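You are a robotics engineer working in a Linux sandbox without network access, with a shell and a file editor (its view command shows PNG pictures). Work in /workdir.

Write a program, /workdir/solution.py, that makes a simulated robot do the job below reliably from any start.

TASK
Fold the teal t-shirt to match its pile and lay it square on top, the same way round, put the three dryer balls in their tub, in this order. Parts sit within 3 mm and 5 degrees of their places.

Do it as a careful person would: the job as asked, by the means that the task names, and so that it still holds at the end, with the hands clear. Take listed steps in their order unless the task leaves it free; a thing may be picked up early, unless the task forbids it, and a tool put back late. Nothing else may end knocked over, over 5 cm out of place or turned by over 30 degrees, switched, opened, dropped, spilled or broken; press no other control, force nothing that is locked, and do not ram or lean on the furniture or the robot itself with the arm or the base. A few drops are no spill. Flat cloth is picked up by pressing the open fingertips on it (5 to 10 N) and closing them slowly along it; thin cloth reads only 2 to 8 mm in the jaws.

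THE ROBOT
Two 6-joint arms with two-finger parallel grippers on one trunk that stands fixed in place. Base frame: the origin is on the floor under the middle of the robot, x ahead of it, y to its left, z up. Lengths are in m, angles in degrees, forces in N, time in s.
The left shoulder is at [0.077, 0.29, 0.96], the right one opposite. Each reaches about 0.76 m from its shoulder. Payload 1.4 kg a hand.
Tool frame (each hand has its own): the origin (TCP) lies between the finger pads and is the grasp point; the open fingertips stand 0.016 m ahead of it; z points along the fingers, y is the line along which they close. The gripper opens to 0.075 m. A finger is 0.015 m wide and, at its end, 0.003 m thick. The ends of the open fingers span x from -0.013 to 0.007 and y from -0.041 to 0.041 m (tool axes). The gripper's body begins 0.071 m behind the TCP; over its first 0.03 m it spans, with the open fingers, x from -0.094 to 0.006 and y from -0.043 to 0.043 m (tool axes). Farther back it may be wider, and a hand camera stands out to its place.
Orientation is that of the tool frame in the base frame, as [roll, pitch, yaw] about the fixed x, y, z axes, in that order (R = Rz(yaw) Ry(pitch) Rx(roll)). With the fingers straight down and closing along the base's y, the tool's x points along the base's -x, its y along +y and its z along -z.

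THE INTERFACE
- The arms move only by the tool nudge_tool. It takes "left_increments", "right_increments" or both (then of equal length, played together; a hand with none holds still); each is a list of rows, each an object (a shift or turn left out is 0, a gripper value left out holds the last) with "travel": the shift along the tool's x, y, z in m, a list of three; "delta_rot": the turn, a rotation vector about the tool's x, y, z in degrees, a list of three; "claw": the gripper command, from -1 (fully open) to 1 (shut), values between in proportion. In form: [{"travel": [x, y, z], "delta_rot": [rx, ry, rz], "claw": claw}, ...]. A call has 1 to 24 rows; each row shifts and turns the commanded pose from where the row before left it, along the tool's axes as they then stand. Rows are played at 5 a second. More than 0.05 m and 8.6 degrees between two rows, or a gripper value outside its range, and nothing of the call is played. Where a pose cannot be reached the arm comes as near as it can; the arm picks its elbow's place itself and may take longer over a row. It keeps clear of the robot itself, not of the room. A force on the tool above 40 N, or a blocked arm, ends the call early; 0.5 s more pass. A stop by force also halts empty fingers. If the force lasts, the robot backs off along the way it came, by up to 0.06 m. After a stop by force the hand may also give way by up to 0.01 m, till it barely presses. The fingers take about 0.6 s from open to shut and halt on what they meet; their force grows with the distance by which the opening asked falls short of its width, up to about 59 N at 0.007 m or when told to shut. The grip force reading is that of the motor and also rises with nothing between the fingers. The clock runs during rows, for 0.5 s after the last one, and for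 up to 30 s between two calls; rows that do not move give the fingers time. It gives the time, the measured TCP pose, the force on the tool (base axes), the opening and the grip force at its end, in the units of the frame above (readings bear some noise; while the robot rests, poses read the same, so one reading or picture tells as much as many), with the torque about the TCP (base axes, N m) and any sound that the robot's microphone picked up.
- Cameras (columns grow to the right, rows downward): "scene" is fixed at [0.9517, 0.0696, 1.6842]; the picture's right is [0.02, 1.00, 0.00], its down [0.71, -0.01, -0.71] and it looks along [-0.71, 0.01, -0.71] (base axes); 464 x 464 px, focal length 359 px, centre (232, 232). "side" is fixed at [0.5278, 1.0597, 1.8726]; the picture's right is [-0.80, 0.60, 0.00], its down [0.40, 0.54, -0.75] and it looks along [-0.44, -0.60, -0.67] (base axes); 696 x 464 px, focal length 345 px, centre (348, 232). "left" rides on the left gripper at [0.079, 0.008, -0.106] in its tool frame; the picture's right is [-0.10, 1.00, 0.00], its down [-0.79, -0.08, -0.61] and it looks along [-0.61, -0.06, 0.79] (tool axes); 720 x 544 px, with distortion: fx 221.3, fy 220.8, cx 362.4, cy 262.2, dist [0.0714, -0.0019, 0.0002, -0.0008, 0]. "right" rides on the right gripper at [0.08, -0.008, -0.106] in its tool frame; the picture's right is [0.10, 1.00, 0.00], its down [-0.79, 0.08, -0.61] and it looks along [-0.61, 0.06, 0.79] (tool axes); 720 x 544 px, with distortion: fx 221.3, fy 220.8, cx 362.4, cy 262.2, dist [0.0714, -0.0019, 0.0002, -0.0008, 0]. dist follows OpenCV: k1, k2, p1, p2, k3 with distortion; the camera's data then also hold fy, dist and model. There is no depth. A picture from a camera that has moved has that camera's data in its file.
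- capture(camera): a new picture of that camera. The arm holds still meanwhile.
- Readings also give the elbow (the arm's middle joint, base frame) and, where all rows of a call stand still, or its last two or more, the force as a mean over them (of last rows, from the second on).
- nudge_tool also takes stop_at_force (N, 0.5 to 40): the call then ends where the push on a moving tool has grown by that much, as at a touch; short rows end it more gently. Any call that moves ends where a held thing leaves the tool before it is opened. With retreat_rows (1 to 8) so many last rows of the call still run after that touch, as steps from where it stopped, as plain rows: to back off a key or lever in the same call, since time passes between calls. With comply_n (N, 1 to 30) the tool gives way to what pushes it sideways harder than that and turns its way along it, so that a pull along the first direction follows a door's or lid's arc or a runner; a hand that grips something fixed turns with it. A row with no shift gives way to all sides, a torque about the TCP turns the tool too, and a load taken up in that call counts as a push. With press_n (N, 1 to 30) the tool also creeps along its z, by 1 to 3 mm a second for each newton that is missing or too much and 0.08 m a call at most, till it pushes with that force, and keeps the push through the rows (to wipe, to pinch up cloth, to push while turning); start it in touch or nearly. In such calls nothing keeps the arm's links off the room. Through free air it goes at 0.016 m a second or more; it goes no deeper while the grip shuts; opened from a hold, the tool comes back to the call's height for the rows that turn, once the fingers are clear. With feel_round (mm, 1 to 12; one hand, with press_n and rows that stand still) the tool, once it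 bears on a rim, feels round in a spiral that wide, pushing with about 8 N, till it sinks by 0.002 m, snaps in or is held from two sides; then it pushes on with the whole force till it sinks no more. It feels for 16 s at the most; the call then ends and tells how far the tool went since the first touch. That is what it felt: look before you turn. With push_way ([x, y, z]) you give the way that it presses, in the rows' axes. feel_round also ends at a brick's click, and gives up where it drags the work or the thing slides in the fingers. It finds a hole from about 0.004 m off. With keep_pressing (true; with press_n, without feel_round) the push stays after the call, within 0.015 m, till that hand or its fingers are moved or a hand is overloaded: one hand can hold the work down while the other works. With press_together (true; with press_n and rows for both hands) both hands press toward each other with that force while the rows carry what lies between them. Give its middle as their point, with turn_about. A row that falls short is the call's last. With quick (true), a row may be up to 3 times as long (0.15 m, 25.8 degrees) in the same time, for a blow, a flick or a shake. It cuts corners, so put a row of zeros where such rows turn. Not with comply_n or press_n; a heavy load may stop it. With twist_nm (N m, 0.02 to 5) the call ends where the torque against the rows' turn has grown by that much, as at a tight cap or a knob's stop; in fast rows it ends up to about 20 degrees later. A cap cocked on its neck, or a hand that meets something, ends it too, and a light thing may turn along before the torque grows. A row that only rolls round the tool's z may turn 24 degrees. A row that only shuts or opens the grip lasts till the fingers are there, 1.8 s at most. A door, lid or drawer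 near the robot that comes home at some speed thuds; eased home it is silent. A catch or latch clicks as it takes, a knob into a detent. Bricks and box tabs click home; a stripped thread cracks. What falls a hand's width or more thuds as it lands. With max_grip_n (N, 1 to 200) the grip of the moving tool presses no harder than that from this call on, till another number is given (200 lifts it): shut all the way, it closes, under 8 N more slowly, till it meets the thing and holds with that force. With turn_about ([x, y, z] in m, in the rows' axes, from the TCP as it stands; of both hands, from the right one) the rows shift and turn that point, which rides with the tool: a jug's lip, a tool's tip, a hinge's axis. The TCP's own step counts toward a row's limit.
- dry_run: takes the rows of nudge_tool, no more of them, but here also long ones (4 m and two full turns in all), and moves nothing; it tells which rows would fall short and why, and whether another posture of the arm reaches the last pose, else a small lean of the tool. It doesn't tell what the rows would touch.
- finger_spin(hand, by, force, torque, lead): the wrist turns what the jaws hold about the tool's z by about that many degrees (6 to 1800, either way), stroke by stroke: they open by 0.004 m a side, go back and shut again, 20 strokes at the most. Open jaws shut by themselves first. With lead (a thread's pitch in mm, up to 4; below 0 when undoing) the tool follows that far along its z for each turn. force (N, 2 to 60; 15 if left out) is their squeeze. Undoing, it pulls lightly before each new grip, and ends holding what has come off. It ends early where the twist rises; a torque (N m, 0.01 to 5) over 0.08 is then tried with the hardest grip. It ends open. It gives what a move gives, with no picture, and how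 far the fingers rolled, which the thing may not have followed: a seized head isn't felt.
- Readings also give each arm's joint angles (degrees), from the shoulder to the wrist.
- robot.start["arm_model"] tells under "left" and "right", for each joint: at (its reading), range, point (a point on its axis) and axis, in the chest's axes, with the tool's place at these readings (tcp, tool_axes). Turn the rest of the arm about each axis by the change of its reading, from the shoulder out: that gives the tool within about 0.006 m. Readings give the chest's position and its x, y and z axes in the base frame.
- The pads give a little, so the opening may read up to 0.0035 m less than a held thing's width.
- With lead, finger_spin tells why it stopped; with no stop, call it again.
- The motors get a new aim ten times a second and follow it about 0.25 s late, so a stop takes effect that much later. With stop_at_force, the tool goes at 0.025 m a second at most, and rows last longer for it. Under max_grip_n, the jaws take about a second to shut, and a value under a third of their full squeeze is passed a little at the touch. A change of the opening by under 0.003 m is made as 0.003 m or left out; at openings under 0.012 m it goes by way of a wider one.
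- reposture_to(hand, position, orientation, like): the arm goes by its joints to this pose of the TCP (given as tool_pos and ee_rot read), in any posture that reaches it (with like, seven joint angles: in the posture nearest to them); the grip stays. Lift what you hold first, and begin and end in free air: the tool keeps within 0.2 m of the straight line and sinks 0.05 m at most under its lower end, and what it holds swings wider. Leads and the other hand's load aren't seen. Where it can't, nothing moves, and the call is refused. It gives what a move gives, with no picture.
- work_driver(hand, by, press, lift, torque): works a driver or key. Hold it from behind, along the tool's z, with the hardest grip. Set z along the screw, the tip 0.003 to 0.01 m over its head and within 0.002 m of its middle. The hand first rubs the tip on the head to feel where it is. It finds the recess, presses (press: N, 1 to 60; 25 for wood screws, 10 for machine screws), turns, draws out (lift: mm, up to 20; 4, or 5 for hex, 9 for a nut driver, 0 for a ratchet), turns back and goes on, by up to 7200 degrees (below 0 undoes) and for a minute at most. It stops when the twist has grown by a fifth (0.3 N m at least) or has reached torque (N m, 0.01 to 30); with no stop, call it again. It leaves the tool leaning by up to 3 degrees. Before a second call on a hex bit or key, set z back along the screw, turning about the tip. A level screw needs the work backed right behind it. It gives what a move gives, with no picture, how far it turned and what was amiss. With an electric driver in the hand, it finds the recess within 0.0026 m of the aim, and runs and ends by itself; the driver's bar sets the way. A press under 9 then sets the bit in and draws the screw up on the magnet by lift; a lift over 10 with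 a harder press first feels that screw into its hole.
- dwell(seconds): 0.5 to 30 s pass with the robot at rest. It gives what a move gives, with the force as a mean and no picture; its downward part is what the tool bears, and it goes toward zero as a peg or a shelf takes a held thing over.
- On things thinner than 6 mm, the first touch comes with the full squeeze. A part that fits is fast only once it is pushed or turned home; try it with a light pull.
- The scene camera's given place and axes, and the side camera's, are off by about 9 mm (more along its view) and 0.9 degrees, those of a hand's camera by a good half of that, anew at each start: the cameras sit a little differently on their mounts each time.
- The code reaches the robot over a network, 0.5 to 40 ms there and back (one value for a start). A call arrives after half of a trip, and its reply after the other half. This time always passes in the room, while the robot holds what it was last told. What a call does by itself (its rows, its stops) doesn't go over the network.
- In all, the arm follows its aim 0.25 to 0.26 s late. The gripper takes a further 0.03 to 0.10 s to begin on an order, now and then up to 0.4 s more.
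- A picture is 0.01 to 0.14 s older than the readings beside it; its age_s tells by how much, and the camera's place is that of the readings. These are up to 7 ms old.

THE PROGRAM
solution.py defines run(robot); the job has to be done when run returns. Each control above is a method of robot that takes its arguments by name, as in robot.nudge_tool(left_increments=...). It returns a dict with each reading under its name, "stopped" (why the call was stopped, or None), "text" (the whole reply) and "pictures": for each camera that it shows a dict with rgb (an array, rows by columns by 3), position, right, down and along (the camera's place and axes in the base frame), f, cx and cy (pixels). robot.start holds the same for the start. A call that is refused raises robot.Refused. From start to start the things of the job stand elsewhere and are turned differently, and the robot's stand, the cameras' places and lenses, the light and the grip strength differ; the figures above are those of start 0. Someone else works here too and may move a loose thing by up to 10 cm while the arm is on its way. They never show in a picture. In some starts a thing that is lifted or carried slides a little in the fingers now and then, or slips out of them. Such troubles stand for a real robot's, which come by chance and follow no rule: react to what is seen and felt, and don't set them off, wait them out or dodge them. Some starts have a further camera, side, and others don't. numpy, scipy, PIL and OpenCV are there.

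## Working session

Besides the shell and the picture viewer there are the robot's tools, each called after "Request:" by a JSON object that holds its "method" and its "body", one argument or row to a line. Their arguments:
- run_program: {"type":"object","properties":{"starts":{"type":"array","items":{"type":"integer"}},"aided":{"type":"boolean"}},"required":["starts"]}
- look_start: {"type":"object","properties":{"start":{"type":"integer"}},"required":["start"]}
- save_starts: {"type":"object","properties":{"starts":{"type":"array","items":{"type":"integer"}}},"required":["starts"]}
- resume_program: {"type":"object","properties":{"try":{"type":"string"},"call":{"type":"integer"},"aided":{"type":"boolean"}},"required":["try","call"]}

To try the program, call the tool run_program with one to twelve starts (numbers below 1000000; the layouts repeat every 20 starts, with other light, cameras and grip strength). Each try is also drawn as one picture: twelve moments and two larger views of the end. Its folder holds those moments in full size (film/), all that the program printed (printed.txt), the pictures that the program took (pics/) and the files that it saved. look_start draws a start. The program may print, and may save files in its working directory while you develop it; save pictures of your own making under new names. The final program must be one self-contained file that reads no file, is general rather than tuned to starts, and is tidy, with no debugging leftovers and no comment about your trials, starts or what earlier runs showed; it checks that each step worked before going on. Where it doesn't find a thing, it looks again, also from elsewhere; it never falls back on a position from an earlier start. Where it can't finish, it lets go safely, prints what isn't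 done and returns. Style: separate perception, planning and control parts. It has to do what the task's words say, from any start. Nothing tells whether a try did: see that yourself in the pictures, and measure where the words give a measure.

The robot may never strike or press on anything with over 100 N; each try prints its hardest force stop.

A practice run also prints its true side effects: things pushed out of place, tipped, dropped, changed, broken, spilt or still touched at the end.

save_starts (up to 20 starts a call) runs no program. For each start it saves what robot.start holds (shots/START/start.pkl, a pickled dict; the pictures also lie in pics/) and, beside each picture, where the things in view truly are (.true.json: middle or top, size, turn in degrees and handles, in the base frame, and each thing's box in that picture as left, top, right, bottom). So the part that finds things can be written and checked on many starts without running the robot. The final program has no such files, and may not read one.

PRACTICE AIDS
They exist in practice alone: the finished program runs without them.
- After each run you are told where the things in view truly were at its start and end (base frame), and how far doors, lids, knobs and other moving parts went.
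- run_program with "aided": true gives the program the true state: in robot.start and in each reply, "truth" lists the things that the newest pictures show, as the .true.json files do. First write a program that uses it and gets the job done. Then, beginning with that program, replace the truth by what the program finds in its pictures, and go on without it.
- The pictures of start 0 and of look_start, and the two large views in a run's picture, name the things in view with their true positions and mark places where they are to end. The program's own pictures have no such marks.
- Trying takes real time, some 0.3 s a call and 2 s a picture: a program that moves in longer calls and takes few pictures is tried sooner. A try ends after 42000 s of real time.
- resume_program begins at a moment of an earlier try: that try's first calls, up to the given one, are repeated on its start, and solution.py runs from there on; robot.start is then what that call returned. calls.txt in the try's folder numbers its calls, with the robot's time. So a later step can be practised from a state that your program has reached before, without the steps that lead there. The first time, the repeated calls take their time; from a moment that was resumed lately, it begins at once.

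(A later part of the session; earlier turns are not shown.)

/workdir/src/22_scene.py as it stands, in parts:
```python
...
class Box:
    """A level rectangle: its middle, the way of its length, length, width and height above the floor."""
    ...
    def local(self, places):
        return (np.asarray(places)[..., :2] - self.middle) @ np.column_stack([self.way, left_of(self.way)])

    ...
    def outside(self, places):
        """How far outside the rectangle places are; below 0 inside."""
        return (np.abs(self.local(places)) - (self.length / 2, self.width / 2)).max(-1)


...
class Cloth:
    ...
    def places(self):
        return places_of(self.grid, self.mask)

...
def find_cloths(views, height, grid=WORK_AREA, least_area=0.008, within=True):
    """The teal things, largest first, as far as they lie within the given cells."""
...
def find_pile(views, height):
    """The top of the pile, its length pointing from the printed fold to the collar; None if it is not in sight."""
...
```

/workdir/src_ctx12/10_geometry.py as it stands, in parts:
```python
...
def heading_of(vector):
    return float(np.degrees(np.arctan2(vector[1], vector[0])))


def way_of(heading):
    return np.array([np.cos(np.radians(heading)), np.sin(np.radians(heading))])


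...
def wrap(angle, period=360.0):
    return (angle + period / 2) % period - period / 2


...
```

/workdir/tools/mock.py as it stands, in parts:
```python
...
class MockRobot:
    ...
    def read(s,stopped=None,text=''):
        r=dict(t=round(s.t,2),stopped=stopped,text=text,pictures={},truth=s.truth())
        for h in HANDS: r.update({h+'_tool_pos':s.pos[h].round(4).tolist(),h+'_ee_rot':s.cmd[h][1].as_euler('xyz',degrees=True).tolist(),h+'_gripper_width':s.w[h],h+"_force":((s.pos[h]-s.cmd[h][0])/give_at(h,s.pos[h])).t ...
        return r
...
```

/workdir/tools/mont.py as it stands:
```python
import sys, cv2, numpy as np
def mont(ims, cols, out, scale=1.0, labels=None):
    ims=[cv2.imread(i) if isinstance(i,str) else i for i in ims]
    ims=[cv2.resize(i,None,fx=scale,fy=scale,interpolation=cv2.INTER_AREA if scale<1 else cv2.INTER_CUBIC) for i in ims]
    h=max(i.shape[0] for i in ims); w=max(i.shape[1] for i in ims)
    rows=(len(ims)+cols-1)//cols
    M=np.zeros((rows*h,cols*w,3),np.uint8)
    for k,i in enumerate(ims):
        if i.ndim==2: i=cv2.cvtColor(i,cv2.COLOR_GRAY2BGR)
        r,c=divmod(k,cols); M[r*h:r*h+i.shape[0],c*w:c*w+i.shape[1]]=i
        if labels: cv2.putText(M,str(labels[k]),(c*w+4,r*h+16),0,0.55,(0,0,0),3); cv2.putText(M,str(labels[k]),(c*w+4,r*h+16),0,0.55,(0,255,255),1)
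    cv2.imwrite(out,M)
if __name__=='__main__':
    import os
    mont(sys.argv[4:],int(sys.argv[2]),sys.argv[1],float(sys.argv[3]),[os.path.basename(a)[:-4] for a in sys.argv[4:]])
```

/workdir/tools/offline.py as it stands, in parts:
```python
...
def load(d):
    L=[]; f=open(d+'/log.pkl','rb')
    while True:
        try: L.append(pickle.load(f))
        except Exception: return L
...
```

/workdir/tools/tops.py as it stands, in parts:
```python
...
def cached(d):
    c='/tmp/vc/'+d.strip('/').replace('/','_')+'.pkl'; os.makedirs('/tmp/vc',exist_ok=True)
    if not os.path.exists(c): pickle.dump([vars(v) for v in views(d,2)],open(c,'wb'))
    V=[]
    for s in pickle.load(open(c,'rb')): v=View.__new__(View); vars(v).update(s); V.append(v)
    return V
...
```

View /workdir/view/a.png

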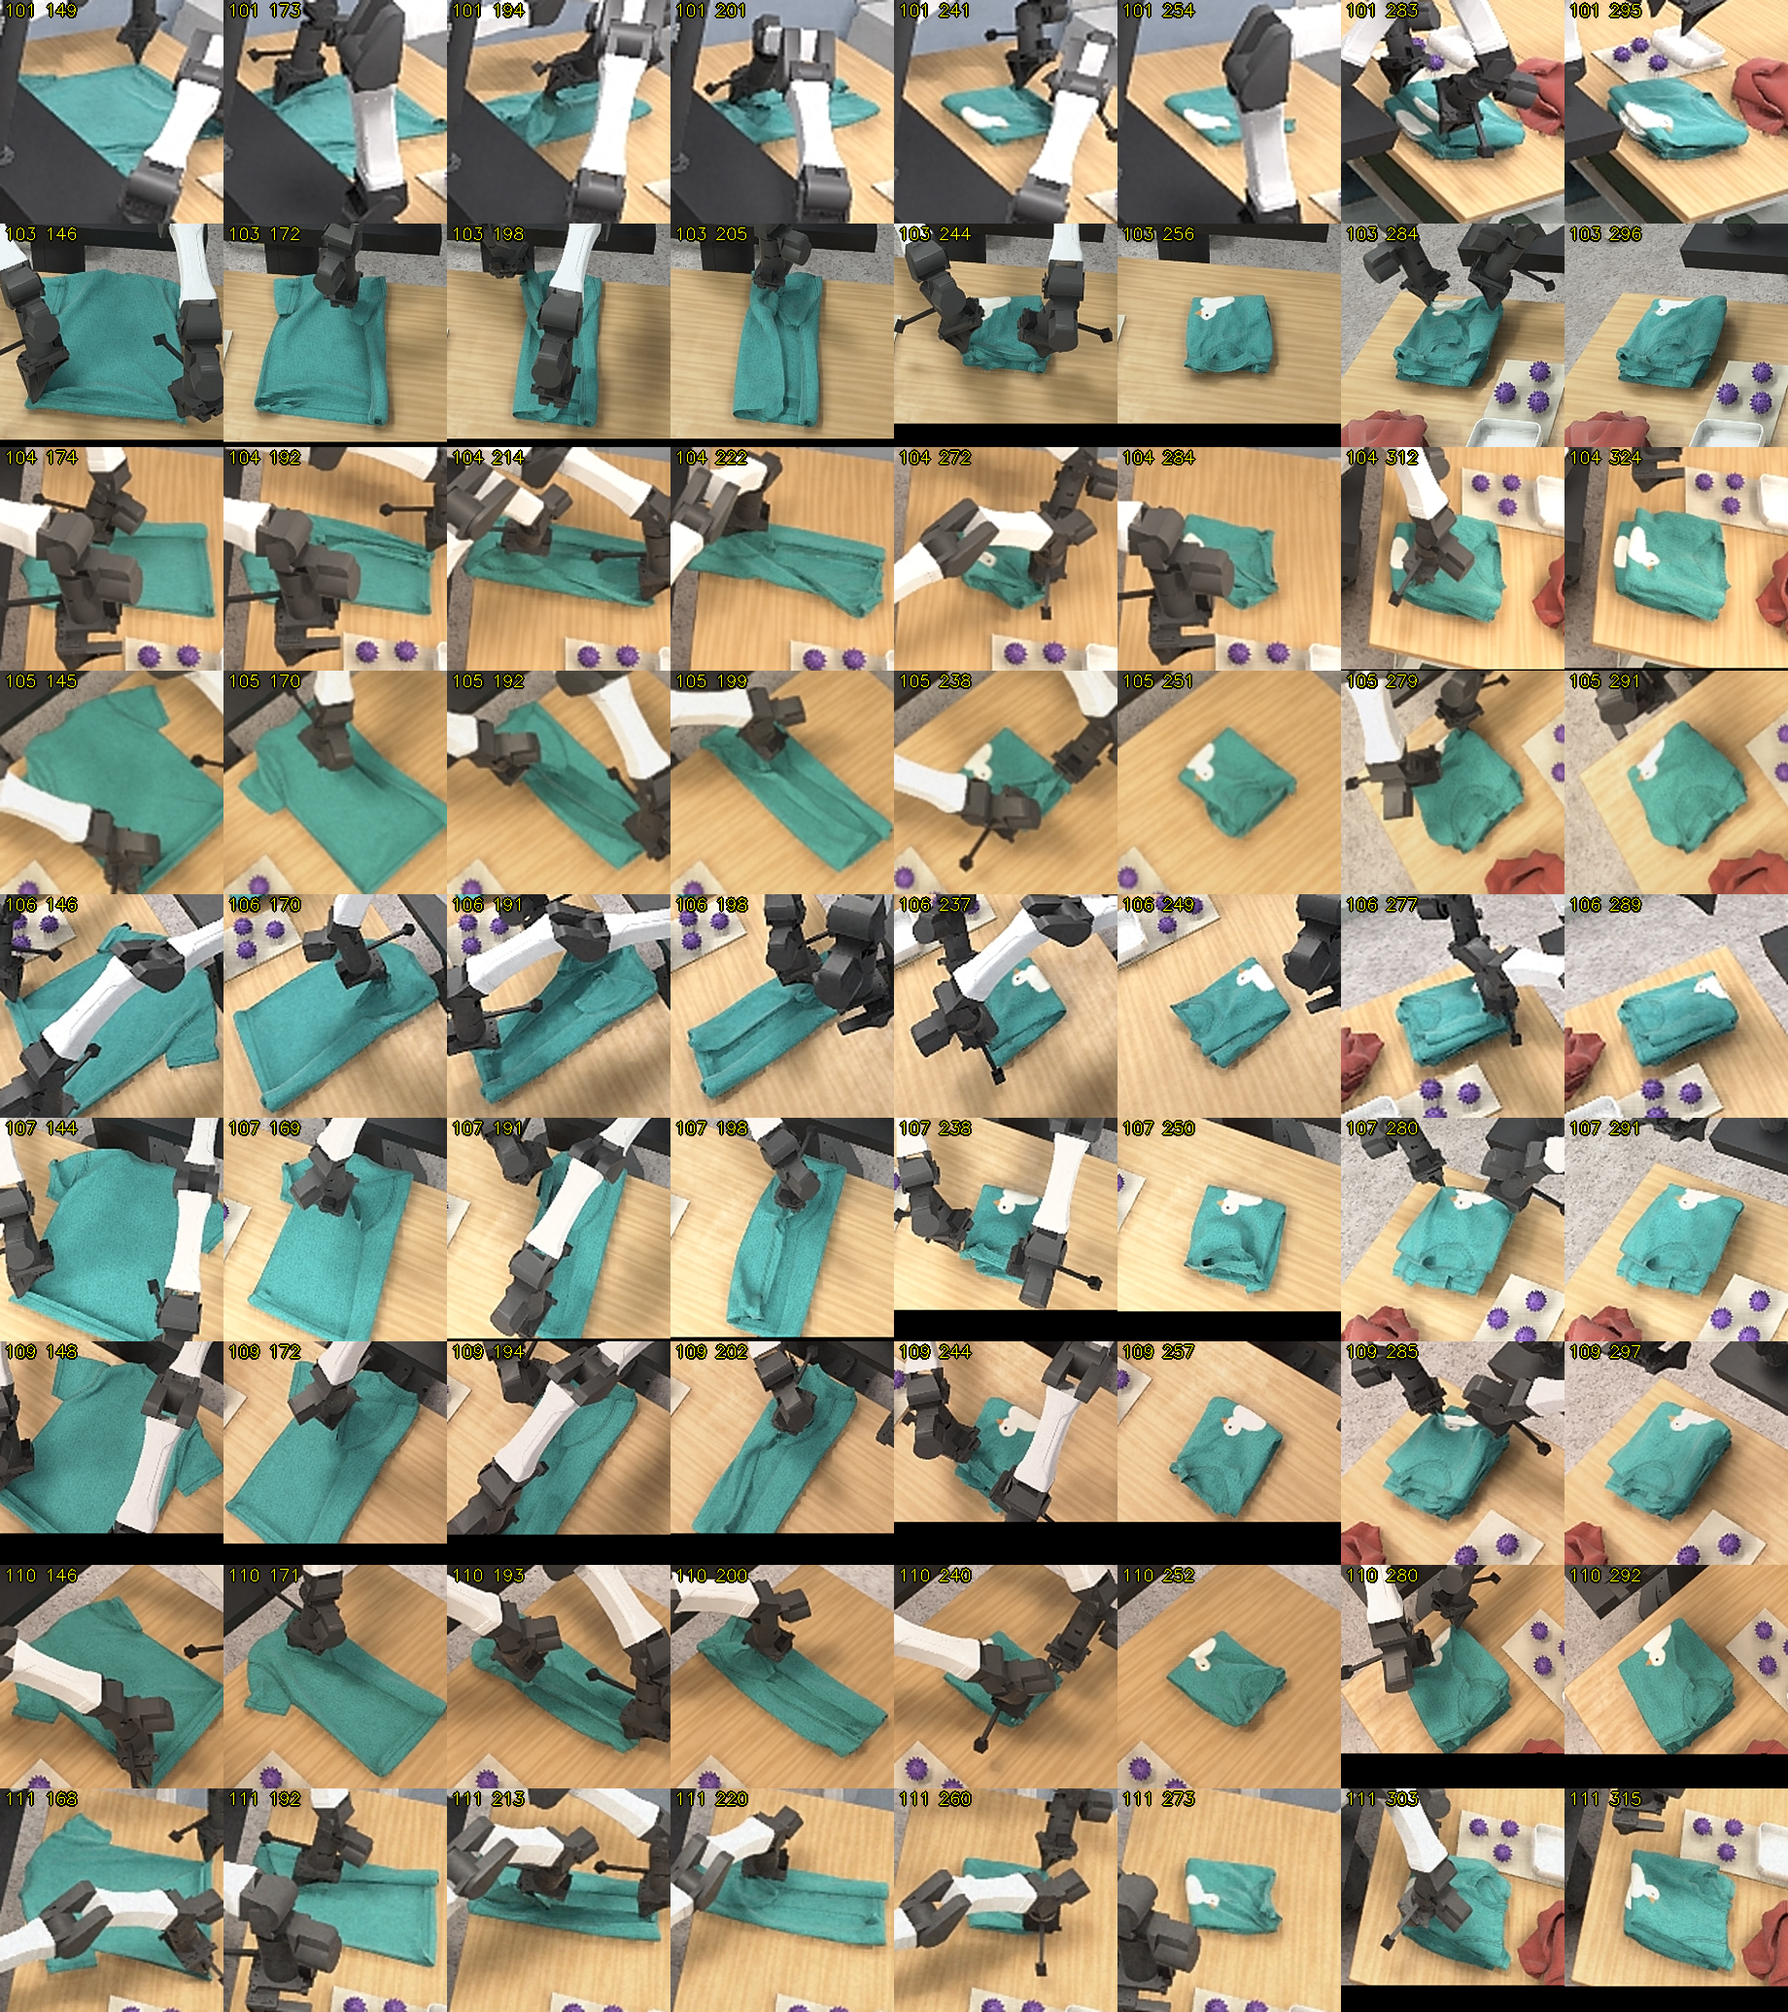

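```bash
cd /workdir && cat > tools/final.py <<'EOF'
"final.py NNN: the stack's true corners against the true pile (mm outside of its edges)"
import sys,re,glob,numpy as np
for d in sorted(glob.glob(f'runs/{sys.argv[1]}_*')):
    L=open(d+'/notes.txt').read().split('\n'); B=[l for l in L if '== balls' in l]
    if not B: continue
    t=eval(B[-1].split('== balls ')[1])[0]; p=eval(re.search(r"\[\{'name': 'folded.*",next(l for l in L if "'folded teal" in l))[0])[0]
    a=np.radians(p['yaw']+90); w=np.array([np.cos(a),np.sin(a)]); w*=np.sign(w[0]); A=np.array([w,(-w[1],w[0])]).T; f=lambda q:((np.array(q)[...,:2]-p['centre'][:2])@A*1000).round().astype(int)
    C=f(t['corners']); C=C[np.lexsort((-C[:,1],C[:,0]>0))]; s=[i for i,l in enumerate(L) if '== stack' in l][-1]
    last=[l for l in L[s:] if '  carried' in l][-1]; at=eval(re.search(r'at (\[\[.*?\]\])',last)[1]); mine=eval(re.search(r'Box\((\[.*?\])',next(l for l in L[s:] if '  pile ' in l))[1])
    V=eval(next(l for l in L if 'variant' in l).split('variant')[1])
    print(d[-3:],list(V.values())[2:],'top',t['top_z'],'open',t['lies_open'],'mid',f(t['centre']),'corners',C.tolist(),'N',f(t['neck']),'H',f(t['own_corners'][:2]).tolist(),'hands',f(at).tolist(),[q[2] for q in at],'seen pile',f(mine))
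EOF
python tools/final.py 021; sed -n '/== stack/,$p' runs/021_start109/notes.txt | grep -E 'carried|took' | tail -4 | cut -c1-330; cat src/22_scene.py
```

```text
101 [0.03, 0.0, 0.04, 24.0] top 0.821 open 0.27 mid [-12   3] corners [[-109, 109], [-129, -80], [80, 108], [80, -113]] N [106 -30] H [[90, 30], [99, -20]] hands [[-92, 78], [-100, -61]] [0.807, 0.801] seen pile [-12   8]
103 [0.03, 0.025, 0.04, 10.0] top 0.835 open 0.27 mid [-6 14] corners [[-122, 101], [-102, -82], [130, 95], [100, -76]] N [100  35] H [[122, 59], [87, -18]] hands [[-94, 76], [-86, -86]] [0.811, 0.8] seen pile [-12   2]
104 [0.0, 0.0, 0.04, 10.0] top 0.823 open 0.29 mid [ 9 13] corners [[-79, 127], [-102, -89], [121, 112], [102, -116]] N [128  19] H [[112, 69], [99, -109]] hands [[-75, 91], [-75, -73]] [0.808, 0.797] seen pile [-5  8]
105 [0.03, 0.0, 0.03, 10.0] top 0.826 open 0.26 mid [-28  -7] corners [[-124, 85], [-127, -94], [115, 78], [104, -70]] N [ 71 -17] H [[107, 34], [91, -19]] hands [[-107, 78], [-111, -75]] [0.802, 0.796] seen pile [-18   4]
106 [0.0, 0.025, 0.04, 24.0] top 0.822 open 0.26 mid [-17  17] corners [[-121, 112], [-119, -72], [107, 122], [112, -73]] N [90  1] H [[102, 70], [112, -24]] hands [[-97, 87], [-104, -72]] [0.805, 0.801] seen pile [-14   8]
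107 [0.03, 0.025, 0.03, 24.0] top 0.821 open 0.32 mid [-8 12] corners [[-126, 106], [-115, -96], [113, 124], [127, -97]] N [97 38] H [[113, 65], [134, -62]] hands [[-104, 103], [-113, -102]] [0.803, 0.802] seen pile [-17   3]
109 [0.03, 0.0, 0.04, 24.0] top 0.823 open 0.28 mid [-17   1] corners [[-128, 92], [-108, -100], [99, 93], [118, -79]] N [83 24] H [[111, 38], [115, -13]] hands [[-98, 82], [-92, -89]] [0.807, 0.803] seen pile [-14   3]
110 [0.0, 0.025, 0.03, 10.0] top 0.836 open 0.27 mid [-20  15] corners [[-135, 101], [-123, -91], [67, 123], [82, -90]] N [96 37] H [[86, 75], [79, -25]] hands [[-106, 95], [-106, -82]] [0.801, 0.797] seen pile [-14  12]
111 [0.03, 0.025, 0.04, 10.0] top 0.814 open 0.3 mid [-13  27] corners [[-139, 121], [-107, -76], [111, 120], [125, -94]] N [68 83] H [[108, 72], [127, -60]] hands [[-107, 98], [-108, -94]] [0.804, 0.8] seen pile [-13   7]
276 t=252   took [[0.411, 0.201], [0.399, 0.201], 0.175] span 0.17
278 t=255   carried [[[0.504, 0.292, 0.909], [0.51, 0.117, 0.909]], [[0.461, 0.29, 1.061], [0.467, 0.116, 1.061]]] at [[0.455, 0.286, 1.06], [0.464, 0.12, 1.056]] [0.0061, 0.008] ([[457, 242, 851], [446, 210, 872], [440, 224, 952], [485, 154, 955], [477, 222, 882]], 1.098)
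281 t=263   carried [[[0.329, -0.304, 1.071], [0.341, -0.478, 1.071]], [[0.513, -0.291, 1.021], [0.525, -0.465, 1.021]], [[0.309, -0.305, 0.826], [0.321, -0.479, 0.826]]] at [[0.31, -0.303, 0.824], [0.322, -0.476, 0.824]] [0.0061, 0.008] ([[515, -343, 793], [517, -393, 780], [431, -377, 786], [428, -431, 802], [487, -356, 795]],
283 t=264   carried [[[0.289, -0.309, 0.801], [0.301, -0.483, 0.8]]] at [[0.291, -0.31, 0.807], [0.303, -0.481, 0.803]] [0.0061, 0.008] ([[502, -347, 799], [506, -399, 793], [419, -382, 786], [413, -437, 803], [474, -363, 796]], 0.843)


# ======================================================================================
# Perception: the table and the things on it
# ======================================================================================

WORK_AREA = Grid((0.12, -0.7), (0.9, 0.7))
BALL_RADIUS = 0.0245
BALL_HEIGHT, RIM_HEIGHT = 0.033, 0.049  # of the balls' middles and of the tub's rim, over the table


@dataclass
class Box:
    """A level rectangle: its middle, the way of its length, length, width and height above the floor."""
    middle: np.ndarray
    way: np.ndarray
    length: float
    width: float
    height: float

    def place(self, along, across):
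        return self.middle + along * self.way + across * left_of(self.way)

    def local(self, places):
        return (np.asarray(places)[..., :2] - self.middle) @ np.column_stack([self.way, left_of(self.way)])

    def corners(self, margin=0.0):
        return np.array([self.place(a * (self.length / 2 + margin), b * (self.width / 2 + margin))
                         for a, b in ((-1, -1), (-1, 1), (1, 1), (1, -1))])

    def outside(self, places):
        """How far outside the rectangle places are; below 0 inside."""
        return (np.abs(self.local(places)) - (self.length / 2, self.width / 2)).max(-1)


@dataclass
class Table:
    """The top's height, its near and left edges, where its free part ends on the right, and the board that lies there."""
    height: float
    near: float
    left: float
    right: float
    board: np.ndarray

    def cells(self, grid):
        places = grid.points(0)
        return (places[..., 0] > self.near - 0.045) & (places[..., 1] < self.left + 0.004)


@dataclass
class Cloth:
    """A teal thing from above: the cells that it covers, those of its white print, the cells in sight, and its height."""
    grid: Grid
    mask: np.ndarray
    printed: np.ndarray = None
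    seen: np.ndarray = None
    height: float = 0.0

    @property
    def places(self):
        return places_of(self.grid, self.mask)

    @property
    def area(self):
        return self.mask.sum() * self.grid.step ** 2

    @property
    def rim(self):
        contours = cv2.findContours(self.mask.astype(np.uint8), cv2.RETR_EXTERNAL, cv2.CHAIN_APPROX_NONE)[0]
        return self.grid.place(max(contours, key=len)[:, 0, ::-1])

    @property
    def shows_print(self):
        return self.printed.sum() * self.grid.step ** 2 > 0.0012

    def match(self, box):
        """The share of their joint area that both the cloth and the rectangle cover."""
        shape = self.grid.paint(box.corners())
        return (self.mask & shape).sum() / (self.mask | shape).sum()


def blobs(grid, mask, least_area):
    """The connected parts of a mask, largest first."""
    _, labels, stats, _ = cv2.connectedComponentsWithStats(mask.astype(np.uint8))
    order = 1 + np.argsort(-stats[1:, cv2.CC_STAT_AREA])
    return [labels == index for index in order if stats[index, cv2.CC_STAT_AREA] * grid.step ** 2 > least_area]


def morph(grid, mask, operation, radius):
    return cv2.morphologyEx(mask.astype(np.uint8), operation, grid.disc(radius)) > 0


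def places_of(grid, mask):
    return grid.place(np.argwhere(mask))


def hull_of(grid, mask):
    return grid.paint(cv2.convexHull(places_of(grid, mask).astype(np.float32))[:, 0])


def from_above(views, grid, height):
    """The views blended into one picture of a level plane, the steepest counting most; and the cells in sight."""
    points = grid.points(height)
    total, weights = np.zeros(points.shape), np.zeros(grid.shape)
    for view in views:
        rgb, shown = view.sample(points)
        steepness = (view.position[2] - height) / np.linalg.norm(points - view.position, axis=-1)
        weight = steepness ** 12 * np.minimum(ndimage.distance_transform_edt(shown) * grid.step, 0.03)
        total += rgb * weight[..., None]
        weights += weight
    return (total / np.maximum(weights, 1e-30)[..., None]).astype(np.uint8), weights > 0


def find_height(views, grid, heights, test):
    """The height at which the views agree best about what passes a colour test."""
    def discord(height):
        samples = [view.sample(grid.points(height)) for view in views]
        shown = np.sum([shown for _, shown in samples], axis=0)
        passed = np.sum([test(rgb) & shown for rgb, shown in samples], axis=0)
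        return (passed * (shown - passed)).sum() / max((passed * (shown - 1)).sum(), 1) if (passed > 1).any() else 1.0

    return float(min(heights, key=discord))


def box_along(places, way, height, trim=0.015):
    """The rectangle that places fill, its length along way; small bumps on its sides are left out."""
    axes = np.column_stack([way, left_of(way)])
    low, high = np.quantile(places @ axes, [trim, 1 - trim], axis=0)
    return Box(axes @ (low + high) / 2, np.asarray(way, float), *((high - low) / (1 - 2 * trim)), height)


def box_around(places, toward, height):
    """The smallest such rectangle whose length lies about along toward."""
    boxes = [box_along(places[::3], way_of(heading_of(toward) + turn), height) for turn in np.arange(-45.0, 45.0)]
    return min(boxes, key=lambda box: box.length * box.width)


def find_table_height(views):
    coarse = Grid((0.15, -0.7), (0.9, 0.7), 0.006)
    height = find_height(views, coarse, np.arange(0.6, 0.9, 0.02), is_wood)
    return find_height(views, coarse, height + np.arange(-0.02, 0.021, 0.004), is_wood)


def find_table(views, height):
    """The table's free part, which ends on the right at the board with the balls; None if it is not in sight."""
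    grid = WORK_AREA
    rgb, seen = from_above(views, grid, height)
    bare = seen & (is_wood(rgb) | is_teal(rgb))
    parts = blobs(grid, morph(grid, morph(grid, bare, cv2.MORPH_CLOSE, 0.004), cv2.MORPH_OPEN, 0.006), 0.2)
    if not parts:
        return None
    top = parts[0]
    near = grid.low[0] + grid.step * np.quantile(top.argmax(0)[top.any(0)], 0.2)
    rows = top[grid.cell([near + 0.1, 0])[0]:grid.cell([near + 0.5, 0])[0]]
    left = grid.low[1] + grid.step * np.median(rows.shape[1] - 1 - rows[:, ::-1].argmax(1))
    things = blobs(grid, morph(grid, seen & ~top, cv2.MORPH_OPEN, 0.02), 0.01)
    boards = [thing for thing in things if (thing & is_purple(rgb)).sum() * grid.step ** 2 > BALL_RADIUS ** 2]
    if not boards:
        return None
    board = places_of(grid, boards[0])
    return Table(height, near, left, float(np.quantile(board[:, 1], 0.99)), board.mean(0))


def find_cloths(views, height, grid=WORK_AREA, least_area=0.008, within=True):
    """The teal things, largest first, as far as they lie within the given cells."""
    rgb, seen = from_above(views, grid, height)
    seen = seen & within
    dyed = morph(grid, morph(grid, is_teal(rgb) & seen, cv2.MORPH_CLOSE, 0.002), cv2.MORPH_OPEN, 0.002)
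    white = morph(grid, is_white(rgb) & seen, cv2.MORPH_OPEN, 0.004)
    patches = blobs(grid, white, 0.00015)
    printed = np.zeros(grid.shape, bool)
    for patch in patches:
        rim = morph(grid, patch, cv2.MORPH_DILATE, 0.008) & ~morph(grid, patch, cv2.MORPH_DILATE, 0.004) & seen
        if rim.any() and dyed[rim].mean() > 0.4 and patch.sum() * grid.step ** 2 < 0.012:
            printed |= patch
    joined = dyed | morph(grid, dyed | printed, cv2.MORPH_CLOSE, 0.006) & morph(grid, printed, cv2.MORPH_DILATE, 0.008)
    return [Cloth(grid, ndimage.binary_fill_holes(part), printed & part, seen, height)
            for part in blobs(grid, joined, least_area)]


def find_pile(views, height):
    """The top of the pile, its length pointing from the printed fold to the collar; None if it is not in sight."""
    for cloth in find_cloths(views, height):
        if cloth.shows_print:
            box = box_around(cloth.places, cloth.places.mean(0) - places_of(cloth.grid, cloth.printed).mean(0), height)
            if cloth.match(box) > 0.88 and box.middle[1] < 0:
                return box
    return None


def find_tub(views, table):
    """The rim of the square white tub; None if it is not in sight. Its near side blends with the wall below it."""
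    grid, height = WORK_AREA, table.height + RIM_HEIGHT
    rgb, seen = from_above(views, grid, height)
    rgb = cv2.GaussianBlur(rgb, (0, 0), 1.5)
    wood = blobs(grid, morph(grid, is_wood(rgb) & seen, cv2.MORPH_OPEN, 0.006), 0.02)
    if not wood:
        return None
    red, blue = chroma(rgb)
    white = seen & hull_of(grid, np.any(wood, axis=0)) & (red > -0.12) & (red < 0.3) & (blue > -0.095) & (rgb[..., 1] > 30)
    solid = morph(grid, ndimage.binary_fill_holes(white), cv2.MORPH_OPEN, 0.036)
    for part in blobs(grid, solid, 0.008):
        places = places_of(grid, morph(grid, part, cv2.MORPH_DILATE, 0.008) & white)
        rim = box_along(places[places[:, 0] > places[:, 0].max() - 0.09], np.array([1.0, 0.0]), height)
        if 0.11 < rim.width < 0.17 and distance(rim.middle, table.board) < 0.25:
            return Box(rim.place((rim.length - rim.width) / 2, 0), rim.way, rim.width, rim.width, height)
    return None


def find_balls(views, height, grid=WORK_AREA):
    """Middles of the purple balls, taken to lie at this height."""
    rgb, seen = from_above(views, grid, height)
    depth = ndimage.distance_transform_edt(morph(grid, is_purple(rgb) & seen, cv2.MORPH_CLOSE, 0.004)) * grid.step
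    depth = cv2.GaussianBlur(depth, (0, 0), 0.003 / grid.step)
    balls = []
    while depth.max() > 0.4 * BALL_RADIUS and len(balls) < 6:
        peak = grid.place(np.unravel_index(depth.argmax(), depth.shape))
        apart = np.linalg.norm(grid.points(height)[..., :2] - peak, axis=-1)
        core = depth * (apart < 0.6 * BALL_RADIUS) > 0.7 * depth.max()
        balls.append(at(places_of(grid, core).mean(0), height))
        depth[apart < 1.5 * BALL_RADIUS] = 0
    return balls
```

```bash
cd /workdir && cat > tools/pileh.py <<'EOF'
"pileh.py NNN: the pile as seen at several heights, and the stack's outline beyond it"
__name__='x'
exec(open('/workdir/tools/tops.py').read())
import glob
np.set_printoptions(linewidth=200,suppress=True)
R=[]
for d in sorted(glob.glob(f'runs/{sys.argv[1]}_*')):
    V=cached(d); W=[v for v in V if 'look_at_pile' in v.stack][-2:]; S=[v for v in V if 'check_stack' in v.stack][-2:]
    if not S: continue
    t=max([x for x in W[-1].truth if x['name']=='folded teal t-shirt'],key=lambda x:x['centre'][2])
    b=Box(np.array(t['centre'][:2]),way_of(t['yaw']+90),0.244,0.215,0); row=[]
    for h in (0.781,0.771,0.761):
        p=find_pile(W,h); row+=list(b.local(p.middle))+[p.length,p.width,wrap(heading_of(p.way)-heading_of(b.way))/1000]
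    c=find_cloths(W,0.771)[0]; p=find_pile(W,0.771); q=p.local(c.rim); row+=list(q.min(0))+list(q.max(0))
    c=[c for c in find_cloths(S,0.786) if p.outside(c.places.mean(0))<0][0]; q2=p.local(c.rim); row+=list(q.min(0)-q2.min(0))+list(q2.max(0)-q.max(0))
    R.append(row); print(d[-3:],(np.array(row)*1000).round().astype(int))
print('   ',(np.mean(R,0)*1000).round().astype(int)); print(W[0].position,W[1].position,t)
EOF
python tools/build.py && python tools/pileh.py 021; cat src/20_camera.py | sed -n 1,204p
```

```text
1953 lines
101 [  -2    1  222  196   -2    3    1  225  200   -3    8   -1  227  205   -2 -116 -104  119  105    7   27   13    6]
103 [  -3   -2  227  199    2    2   -2  227  204   -1    6   -4  230  208   -1  -17  441  225  681  106  552  -76 -560]
104 [  -6    5  222  192   -1   -3    3  224  198   -1    1    2  225  200   -2  -25  369  216  645   95  488  -66 -520]
105 [  -6    3  222  196   -2   -2    0  224  201   -1    3   -2  226  206   -2 -116 -104  119  107    6   36   15    1]
106 [  -6    0  226  199   -3   -1   -2  229  202   -2    4   -4  231  207   -4 -119 -105  120  107    4    0   17    7]
107 [  -3   -1  227  203    0    1   -3  228  208   -2    5   -5  230  213   -2 -119 -106  120  112    4   21   28   24]
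109 [  -2    0  225  199    0    2   -1  226  204   -1    6   -2  228  208   -3   16  463  268  685  138  583 -132 -574]
110 [  -6    1  223  198   -1   -1    1  225  203   -4    4    0  228  207   -3 -116 -105  121  109    5   13   13    5]
111 [  -4    0  226  204   -2    1   -3  229  207   -1    6   -5  231  211   -2 -119 -107  120  110    5    8   20   37]
    [  -4    1  225  199   -1    0   -1  226  203   -2    5   -2  229  207   -2  -81   71  159  296   41  192  -19 -175]
[ 0.318 -0.254  1.148] [ 0.154 -0.363  1.154] {'name': 'folded teal t-shirt', 'centre': [0.427, -0.379, 0.771], 'size': [0.215, 0.244, 0.021], 'yaw': -91.0, 'tilt': 0, 'foot_top_z': [0.761, 0.781]}


# ======================================================================================
# Perception: the hand cameras and the view from above
# ======================================================================================

WOOD_RED, WOOD_BLUE = 0.19, -0.33


class View:
    """A hand camera's picture, and the camera's pose."""

    def __init__(self, picture, tcp, turn, opening):
        self.rgb = balanced(np.asarray(picture["rgb"]))
        self.lens = np.array([[picture["f"], 0, picture["cx"]], [0, picture.get("fy", picture["f"]), picture["cy"]], [0, 0, 1]])
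        self.dist = np.array(picture.get("dist", np.zeros(5)), float)
        self.axes = np.array([picture["right"], picture["down"], picture["along"]], float)
        self.position = np.array(picture["position"], float)
        self.tcp, self.turn, self.opening = tcp, turn, opening

    def pixels(self, points):
        local = (np.asarray(points, float) - self.position) @ self.axes.T
        flat = local[..., :2] / np.maximum(local[..., 2:], 1e-3)
        square = np.minimum((flat ** 2).sum(-1, keepdims=True), 9.0)
        return flat * (1 + self.dist[0] * square + self.dist[1] * square ** 2) * self.lens.diagonal()[:2] + self.lens[:2, 2]

    def rays(self, pixels):
        flat = cv2.undistortPointsIter(np.asarray(pixels, float).reshape(-1, 1, 2), self.lens, self.dist, None, None,
                                       (cv2.TERM_CRITERIA_COUNT, 25, 0)).reshape(-1, 2)
        rays = np.column_stack([flat, np.ones(len(flat))]) @ self.axes
        return rays / np.linalg.norm(rays, axis=1, keepdims=True)

    def fingertips(self, shift=0.0):
        tips = np.array([[0.005, side * (self.opening / 2 + 0.0015), 0.014] for side in (-1, 1)])
        return self.pixels(self.tcp + self.turn.apply(tips - shift))

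    def hand_mask(self):
        """The part of the picture that the camera's own hand covers."""
        mask = np.zeros(self.rgb.shape[:2], np.uint8)
        width = 80 + 1000 * self.opening
        for tip, side in zip(self.fingertips(), (-1, 1)):
            finger = np.array([(-7, -5), (7, -7), (width, 115), (width, 320), (-24, 320), (-22, 110)]) * (side, 1)
            cv2.fillPoly(mask, [np.round(tip + finger).astype(np.int32)], 1)
        mask[340:, 225:535] = 1
        return mask > 0

    def sample(self, points):
        """Colours at a grid of points, and which of them this view really shows."""
        pixels = (self.pixels(points) - 0.5).astype(np.float32)
        return (cv2.remap(self.rgb, pixels, None, cv2.INTER_LINEAR, borderMode=cv2.BORDER_REPLICATE),
                cv2.remap((~self.hand_mask()).astype(np.uint8), pixels, None, cv2.INTER_NEAREST) > 0)

    def correct(self, mount_error, tilt):
        """Shift the camera on its mount, and turn the whole hand about its fingers."""
        self.position = self.tcp + tilt.apply(self.position + self.turn.apply(mount_error) - self.tcp)
        self.axes, self.turn = tilt.apply(self.axes), tilt * self.turn


def find_mount_error(views):
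    """How far the camera sits off its given place on the hand, from where the open fingertips show."""
    view = views[0]
    brightest = np.max([v.rgb.max(-1) for v in views], axis=0).astype(float)
    found = []
    for column, row in view.fingertips().astype(int):
        window = brightest[row - 22:row + 23, column - 22:column + 23]
        finger = np.argwhere(window < (window.min() + np.median(window[:6])) / 2)
        top = finger[:, 0].min()
        found.append([column - 21.5 + finger[finger[:, 0] <= top + 1, 1].mean(), row - 22 + top])

    def misfit(shift):
        return np.r_[(view.fingertips(shift) - found).ravel(), shift / 0.004]

    shift = least_squares(misfit, np.zeros(3), x_scale=0.001).x
    return shift if np.linalg.norm(shift) < 0.016 else np.zeros(3)


def find_tilt(view, guess, doubt):
    """The turn that makes the straight edges in the picture upright, or level and square to the robot."""
    segments = cv2.createLineSegmentDetector().detect(cv2.cvtColor(view.rgb, cv2.COLOR_RGB2GRAY))[0]
    if segments is None:
        return guess
    segments = segments.reshape(-1, 2, 2) + 0.5
    lengths = np.linalg.norm(segments[:, 0] - segments[:, 1], axis=1)
    columns, rows = np.clip(segments.mean(1), 0, np.array(view.rgb.shape[1::-1]) - 1).astype(int).T
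    keep = (lengths > 14) & ~view.hand_mask()[rows, columns]
    if keep.sum() < 10:
        return guess
    segments, lengths = segments[keep], lengths[keep]
    normals = np.cross(view.rays(segments[:, 0]), view.rays(segments[:, 1]))
    normals /= np.linalg.norm(normals, axis=1, keepdims=True)
    offsets = np.stack(np.meshgrid(*[np.radians(np.linspace(-doubt, doubt, 13))] * 3), -1).reshape(-1, 3)
    trials = Rotation.from_rotvec(offsets) * guess
    misses = np.abs(trials.as_matrix() @ normals.T).min(1)
    tilt = trials[(np.exp(-0.5 * (misses / 0.02) ** 2) @ lengths).argmax()]
    noise = 0.004 + 0.18 / lengths
    stiffness = (3 / np.radians(doubt)) ** 2
    for width in (3, 2, 1.5, 1, 1, 1, 1):
        turned = tilt.apply(normals)
        along = np.eye(3)[np.abs(turned).argmin(1)]
        miss, slope = (turned * along).sum(1), np.cross(turned, along)
        weighted = slope.T / noise ** 2 / (1 + (miss / (width * noise)) ** 2) ** 2
        pull = weighted @ miss + stiffness * (tilt * guess.inv()).as_rotvec()
        tilt = Rotation.from_rotvec(-np.linalg.solve(weighted @ slope + stiffness * np.eye(3), pull)) * tilt
    return tilt


def chroma(rgb):
    """How much redder, and how much bluer, than green each pixel is, as logarithms."""
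    logs = np.log(rgb.astype(np.float32) + 8)
    return logs[..., 0] - logs[..., 1], logs[..., 2] - logs[..., 1]


def balanced(rgb):
    """The picture with its red and blue scaled so that the wooden top has the same tint under any colour cast."""
    few = rgb[::4, ::4]
    red, blue = chroma(few)
    wood = (red > 0) & (red < 0.4) & (blue < -0.18) & (blue > -0.6) & (few[..., 1] > 90) & (few[..., 0] < 248)
    if wood.mean() < 0.02:
        return np.ascontiguousarray(rgb)
    gains = np.exp([WOOD_RED - np.median(red[wood]), 0, WOOD_BLUE - np.median(blue[wood])])
    return np.clip(rgb * gains, 0, 255).astype(np.uint8)


def is_teal(rgb):
    red, blue = chroma(rgb)
    return (red < -0.17) & (blue > -0.35) & (blue < 0.12) & (rgb[..., 1] > 30)


def is_wood(rgb):
    red, blue = chroma(rgb)
    return (red > -0.1) & (red < 0.4) & (blue < WOOD_BLUE + 0.1) & (blue > -0.6) & (rgb[..., 1] > 70)


def is_purple(rgb):
    red, blue = chroma(rgb)
    return (blue > 0.22) & (red > 0.05)


def is_white(rgb):
    red, blue = chroma(rgb)
    return (np.abs(red) < 0.17) & (np.abs(blue) < 0.16) & (rgb[..., 1] > 110)


class Grid:
    """Square cells over a level area; arrays on it have x along their rows' index and y along their columns'."""

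    def __init__(self, low, high, step=0.002):
        self.low, self.step = np.array(low, float), step
        self.shape = tuple(np.round((np.array(high) - self.low) / step).astype(int) + 1)

    def points(self, height):
        places = self.place(np.moveaxis(np.indices(self.shape), 0, -1))
        return np.dstack([places, np.full(self.shape, height)])

    def place(self, cells):
        return self.low + np.asarray(cells) * self.step

    def cell(self, places):
        return np.round((np.asarray(places)[..., :2] - self.low) / self.step).astype(int)

    def value(self, array, places):
        cells = np.clip(self.cell(places), 0, np.array(self.shape) - 1)
        return array[cells[..., 0], cells[..., 1]]

    def disc(self, radius):
        return cv2.getStructuringElement(cv2.MORPH_ELLIPSE, (2 * round(radius / self.step) + 1,) * 2)

    def paint(self, corners):
        mask = np.zeros(self.shape, np.uint8)
        cv2.fillPoly(mask, [np.round((np.asarray(corners) - self.low)[:, ::-1] / self.step * 8).astype(np.int32)], 1, shift=3)
        return mask > 0


class Eyes:
    """Takes pictures with the hand cameras and puts their poses right, since the wrists' readings are degrees off."""

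    def __init__(self, robot, arms):
        self.robot, self.arms = robot, arms
        self.mount_error = {hand: np.zeros(3) for hand in HANDS}
        self.usual_tilt = {}

    def shoot(self, hand):
        self.arms.settle()
        picture = self.robot.capture(camera=hand)["pictures"][hand]
        return View(picture, self.arms.place(hand), self.arms.turn(hand), self.arms.opening(hand))

    def calibrate(self, hand, views):
        self.mount_error[hand] = find_mount_error(views)
        tilts = []
        for view in views:
            tilt = find_tilt(view, Rotation.identity(), 8.0)
            tilts.append(self.arm_swing(hand, view).inv().apply(tilt.as_rotvec()))
            view.correct(self.mount_error[hand], tilt)
        self.usual_tilt[hand] = np.median(tilts, axis=0)

    def look(self, hand):
        view = self.shoot(hand)
        guess = Rotation.from_rotvec(self.arm_swing(hand, view).apply(self.usual_tilt[hand]))
        view.correct(self.mount_error[hand], find_tilt(view, guess, 4.0))
        return view

    @staticmethod
    def arm_swing(hand, view):
        return Rotation.from_euler("z", bearing(hand, view.tcp + view.turn.apply(WRIST_IN_TOOL)), degrees=True)
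```

```bash
cd /workdir && grep -h "'folded teal" runs/021_start111/notes.txt | head -1 | cut -c1-500; grep '  pile ' runs/021_start111/notes.txt; python - <<'EOF'
import pickle
L=pickle.load(open('/workdir/runs/021_start111/log.pkl','rb')) if 0 else None
exec(open('/workdir/tools/offline.py').read())
E=load('runs/021_start111')
for e in (E[0],E[-1],E[-5]):
    print([t for t in e.get('truth') or [] if 'folded' in t['name']])
EOF
cat tools/offline.py | head -60; cat tools/harness.py
```

```text
17 t=13 [0.739, 0.22, 0.596, -0.058, [0.621, -0.144]] Box([0.424, -0.382] hd -1.5 L 0.228 W 0.203) 0.7785 Box([0.677, -0.15] hd 0.0 L 0.140 W 0.140) [{'name': 'folded teal t-shirt', 'centre': [0.436, -0.388, 0.75], 'size': [0.215, 0.244, 0.021], 'yaw': -94.0, 'tilt': 0, 'foot_top_z': [0.738, 0.762]}]
273 t=238   pile Box([0.424, -0.38] hd -3.0 L 0.227 W 0.204)
[{'name': 'folded teal t-shirt', 'centre': [0.427, -0.379, 0.771], 'size': [0.215, 0.244, 0.021], 'yaw': -91.0, 'tilt': 0, 'foot_top_z': [0.761, 0.781]}, {'name': 'folded teal t-shirt', 'centre': [0.436, -0.388, 0.75], 'size': [0.215, 0.244, 0.021], 'yaw': -94.0, 'tilt': 0, 'foot_top_z': [0.738, 0.762]}]
[{'name': 'folded teal t-shirt', 'centre': [0.427, -0.379, 0.771], 'size': [0.215, 0.244, 0.021], 'yaw': -91.0, 'tilt': 0, 'foot_top_z': [0.761, 0.781]}, {'name': 'folded teal t-shirt', 'centre': [0.436, -0.388, 0.75], 'size': [0.215, 0.244, 0.021], 'yaw': -94.0, 'tilt': 0, 'foot_top_z': [0.738, 0.762]}]
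[{'name': 'folded teal t-shirt', 'centre': [0.427, -0.379, 0.771], 'size': [0.215, 0.244, 0.021], 'yaw': -91.0, 'tilt': 0, 'foot_top_z': [0.761, 0.781]}, {'name': 'folded teal t-shirt', 'centre': [0.436, -0.388, 0.75], 'size': [0.215, 0.244, 0.021], 'yaw': -94.0, 'tilt': 0, 'foot_top_z': [0.738, 0.762]}]
"offline access to logged runs, with the current src"
import sys,glob,pickle,os,time; sys.path.insert(0,'/workdir/tools')
exec(compile(''.join(open(f).read() for f in sorted(glob.glob('/workdir/src/*.py'))),'src','exec'))
from mont import mont
np.set_printoptions(precision=3,suppress=True,linewidth=200)
def load(d):
    L=[]; f=open(d+'/log.pkl','rb')
    while True:
        try: L.append(pickle.load(f))
        except Exception: return L
def raw_views(d,hand=None):
    out=[]; last=None; F=iter(sorted([f for f in glob.glob(d+'/pics/*.png') if '/000_' not in f],key=lambda f:int(os.path.basename(f).split('_')[0])))
    for e in load(d):
        if e['name']=='capture': f=next(F)
        if 'left_tool_pos' in e: last=e
        if e['name']=='capture' and e['args']['camera'] in HANDS and hand in(None,e['args']['camera']):
            h=e['args']['camera']; pic=dict(e['cam'],rgb=cv2.imread(f)[:,:,::-1])
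            v=View(pic,np.array(last[h+'_tool_pos']),Rotation.from_euler('xyz',last[h+'_ee_rot'],degrees=True),last[h+'_gripper_width']); v.hand=h; v.n=e['n']; v.stack=e['stack']; v.truth=e.get('truth'); out.append(v)
    return out
def views(d,ncal=4):
    eyes=Eyes(None,None); V=raw_views(d)
    for h in HANDS:
        W=[v for v in V if v.hand==h]; eyes.calibrate(h,W[:ncal])
        for v in W[ncal:]:
            v.correct(eyes.mount_error[h],find_tilt(v,Rotation.from_rotvec(eyes.arm_swing(h,v).apply(eyes.usual_tilt[h])),4.0))
    return V
def show(rgb): return np.ascontiguousarray(rgb[::-1,::-1,::-1] if rgb.ndim==3 else (rgb[::-1,::-1]*255).astype(np.uint8))

def views005(st):
    d=f'/workdir/runs/005_start{st}/'; eyes=Eyes(None,None); V=[]
    for e in pickle.load(open(d+'log.pkl','rb')):
        if e['name']=='capture' and e['args']['camera'] in HANDS:
            h=e['args']['camera']; r=e['read']; v=View(dict(e['cam'],rgb=cv2.imread(d+e['file'])[:,:,::-1]),np.array(r[h+'_tool_pos']),Rotation.from_euler('xyz',r[h+'_ee_rot'],degrees=True),r[h+'_gripper_width']); v.hand=h; v.note=e['note']; V.append(v)
    for h in HANDS:
        W=[v for v in V if v.hand==h]; eyes.calibrate(h,W[:5])
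        for v in W[5:]: v.correct(eyes.mount_error[h],find_tilt(v,Rotation.from_rotvec(eyes.arm_swing(h,v).apply(eyes.usual_tilt[h])),4.0))
    return V
import os, sys, time, pickle, traceback
class Late(BaseException): pass
class Logged:
    "records every call in log.pkl"
    def __init__(s,robot,minutes=None):
        s.robot=robot; s.start=robot.start; s.Refused=robot.Refused; s.n=0; s.t0=time.time(); s.minutes=minutes
        s.truth=robot.start.get('truth'); s.now=robot.start.get('t',0); s.f=open('log.pkl','wb'); s.txt=open('notes.txt','w')
        tag=os.path.basename(os.getcwd()); s.number=int(tag.split('start')[1].split('_')[0]) if 'start' in tag else 0
        s.dump({'name':'start',**{a:b for a,b in robot.start.items() if a!='pictures'}})
    def dump(s,e): pickle.dump(e,s.f); s.f.flush()
    def note(s,*a): s.txt.write(' '.join(map(str,(f'{s.n} t={s.now:.0f}',*a)))+'\n'); s.txt.flush()
    def thing(s,name): return [t for t in s.truth if t['name']==name]
    def __getattr__(s,name):
        def call(**k):
            if s.minutes and time.time()-s.t0>60*s.minutes: s.minutes=None; raise Late()
            t=time.time(); r=getattr(s.robot,name)(**k); s.n+=1
            e={a:b for a,b in r.items() if a!='pictures'}; f=sys._getframe(1); st=[]
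            while f and len(st)<8: st.append(f.f_code.co_name); f=f.f_back
            e.update(name=name,args=k,real=time.time()-t,n=s.n,stack=st[::-1])
            if name=='capture': e['cam']={a:b for a,b in r['pictures'][k['camera']].items() if a!='rgb'}
            if r.get('truth'): s.truth=r['truth']
            s.now=r.get('t',s.now); s.dump(e); return r
        return call
```

```bash
cd /workdir && python - <<'EOF'
s=open('tools/final.py').read()
s=s.replace("""p=eval(re.search(r"\\[\\{'name': 'folded.*",next(l for l in L if "'folded teal" in l))[0])[0]""","""p=max([x for x in pickle.load(open(d+'/log.pkl','rb'))['truth'] if x['name'][:6]=='folded'],key=lambda x:x['centre'][2])""").replace('import sys,','import pickle,sys,')
s=s.replace("list(V.values())[2:]","list(V.values())[-4:]")
open('tools/final.py','w').write(s)
s=open('tools/pileh.py').read()
s=s.replace("c=find_cloths(W,0.771)[0]; p=find_pile(W,0.771);","p=find_pile(W,0.771); c=[c for c in find_cloths(W,0.771) if p.outside(c.places.mean(0))<0][0];")
open('tools/pileh.py','w').write(s)
EOF
python tools/final.py 021; python tools/pileh.py 021 | cut -c1-4,80-; python tools/stacks.py 021
```

```text
101 [0.03, 0.0, 0.04, 24.0] top 0.821 open 0.27 mid [-3 -5] corners [[-96, 104], [-123, -84], [93, 97], [85, -125]] N [114 -42] H [[100, 18], [108, -32]] hands [[-80, 73], [-93, -67]] [0.807, 0.801] seen pile [-3  0]
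103 [0.03, 0.025, 0.04, 10.0] top 0.835 open 0.27 mid [7 9] corners [[-105, 102], [-95, -83], [146, 82], [107, -87]] N [113  24] H [[137, 47], [97, -28]] hands [[-78, 75], [-78, -87]] [0.811, 0.8] seen pile [ 0 -3]
104 [0.0, 0.0, 0.04, 10.0] top 0.823 open 0.29 mid [19  5] corners [[-63, 123], [-97, -91], [137, 98], [106, -129]] N [138   5] H [[125, 56], [103, -122]] hands [[-60, 87], [-69, -77]] [0.808, 0.797] seen pile [5 1]
105 [0.03, 0.0, 0.03, 10.0] top 0.826 open 0.26 mid [-14  -9] corners [[-107, 87], [-116, -93], [131, 71], [115, -77]] N [ 84 -23] H [[122, 27], [104, -25]] hands [[-91, 78], [-100, -74]] [0.802, 0.796] seen pile [-4  2]
106 [0.0, 0.025, 0.04, 24.0] top 0.822 open 0.26 mid [-7  8] corners [[-106, 108], [-114, -76], [122, 106], [118, -89]] N [ 99 -13] H [[115, 55], [120, -40]] hands [[-83, 83], [-99, -77]] [0.805, 0.801] seen pile [-4 -1]
107 [0.03, 0.025, 0.03, 24.0] top 0.821 open 0.32 mid [7 8] corners [[-107, 109], [-107, -94], [133, 114], [135, -108]] N [113  28] H [[130, 55], [144, -73]] hands [[-85, 104], [-104, -100]] [0.803, 0.802] seen pile [-3 -1]
109 [0.03, 0.0, 0.04, 24.0] top 0.823 open 0.28 mid [-4 -4] corners [[-112, 91], [-98, -101], [115, 84], [128, -88]] N [96 16] H [[125, 29], [127, -22]] hands [[-83, 81], [-83, -90]] [0.807, 0.803] seen pile [-1 -1]
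110 [0.0, 0.025, 0.03, 10.0] top 0.836 open 0.27 mid [-9  3] corners [[-122, 94], [-116, -98], [82, 109], [88, -105]] N [108  21] H [[99, 60], [88, -40]] hands [[-93, 86], [-99, -90]] [0.801, 0.797] seen pile [-3  1]
111 [0.03, 0.025, 0.04, 10.0] top 0.814 open 0.3 mid [-2 19] corners [[-123, 119], [-102, -79], [126, 105], [129, -109]] N [82 70] H [[121, 57], [132, -76]] hands [[-93, 94], [-103, -97]] [0.804, 0.8] seen pile [-3 -1]
101  -116 -104  119  105    7   27   13    6]
103  -117 -105  120  108    5    6   28   13]
104  -116 -102  118  103    4   16   32   22]
105  -116 -104  119  107    6   36   15    1]
106  -119 -105  120  107    4    0   17    7]
107  -119 -106  120  112    4   21   28   24]
109  -118 -104  119  108    4   16   17    4]
110  -116 -105  121  109    5   13   13    5]
111  -119 -107  120  110    5    8   20   37]
     -117 -105  119  108    5   16   20   13]
[ 0.centre': [0.427, -0.379, 0.771], 'size': [0.215, 0.244, 0.021], 'yaw': -91.0, 'tilt': 0, 'foot_top_z': [0.761, 0.781]}
```

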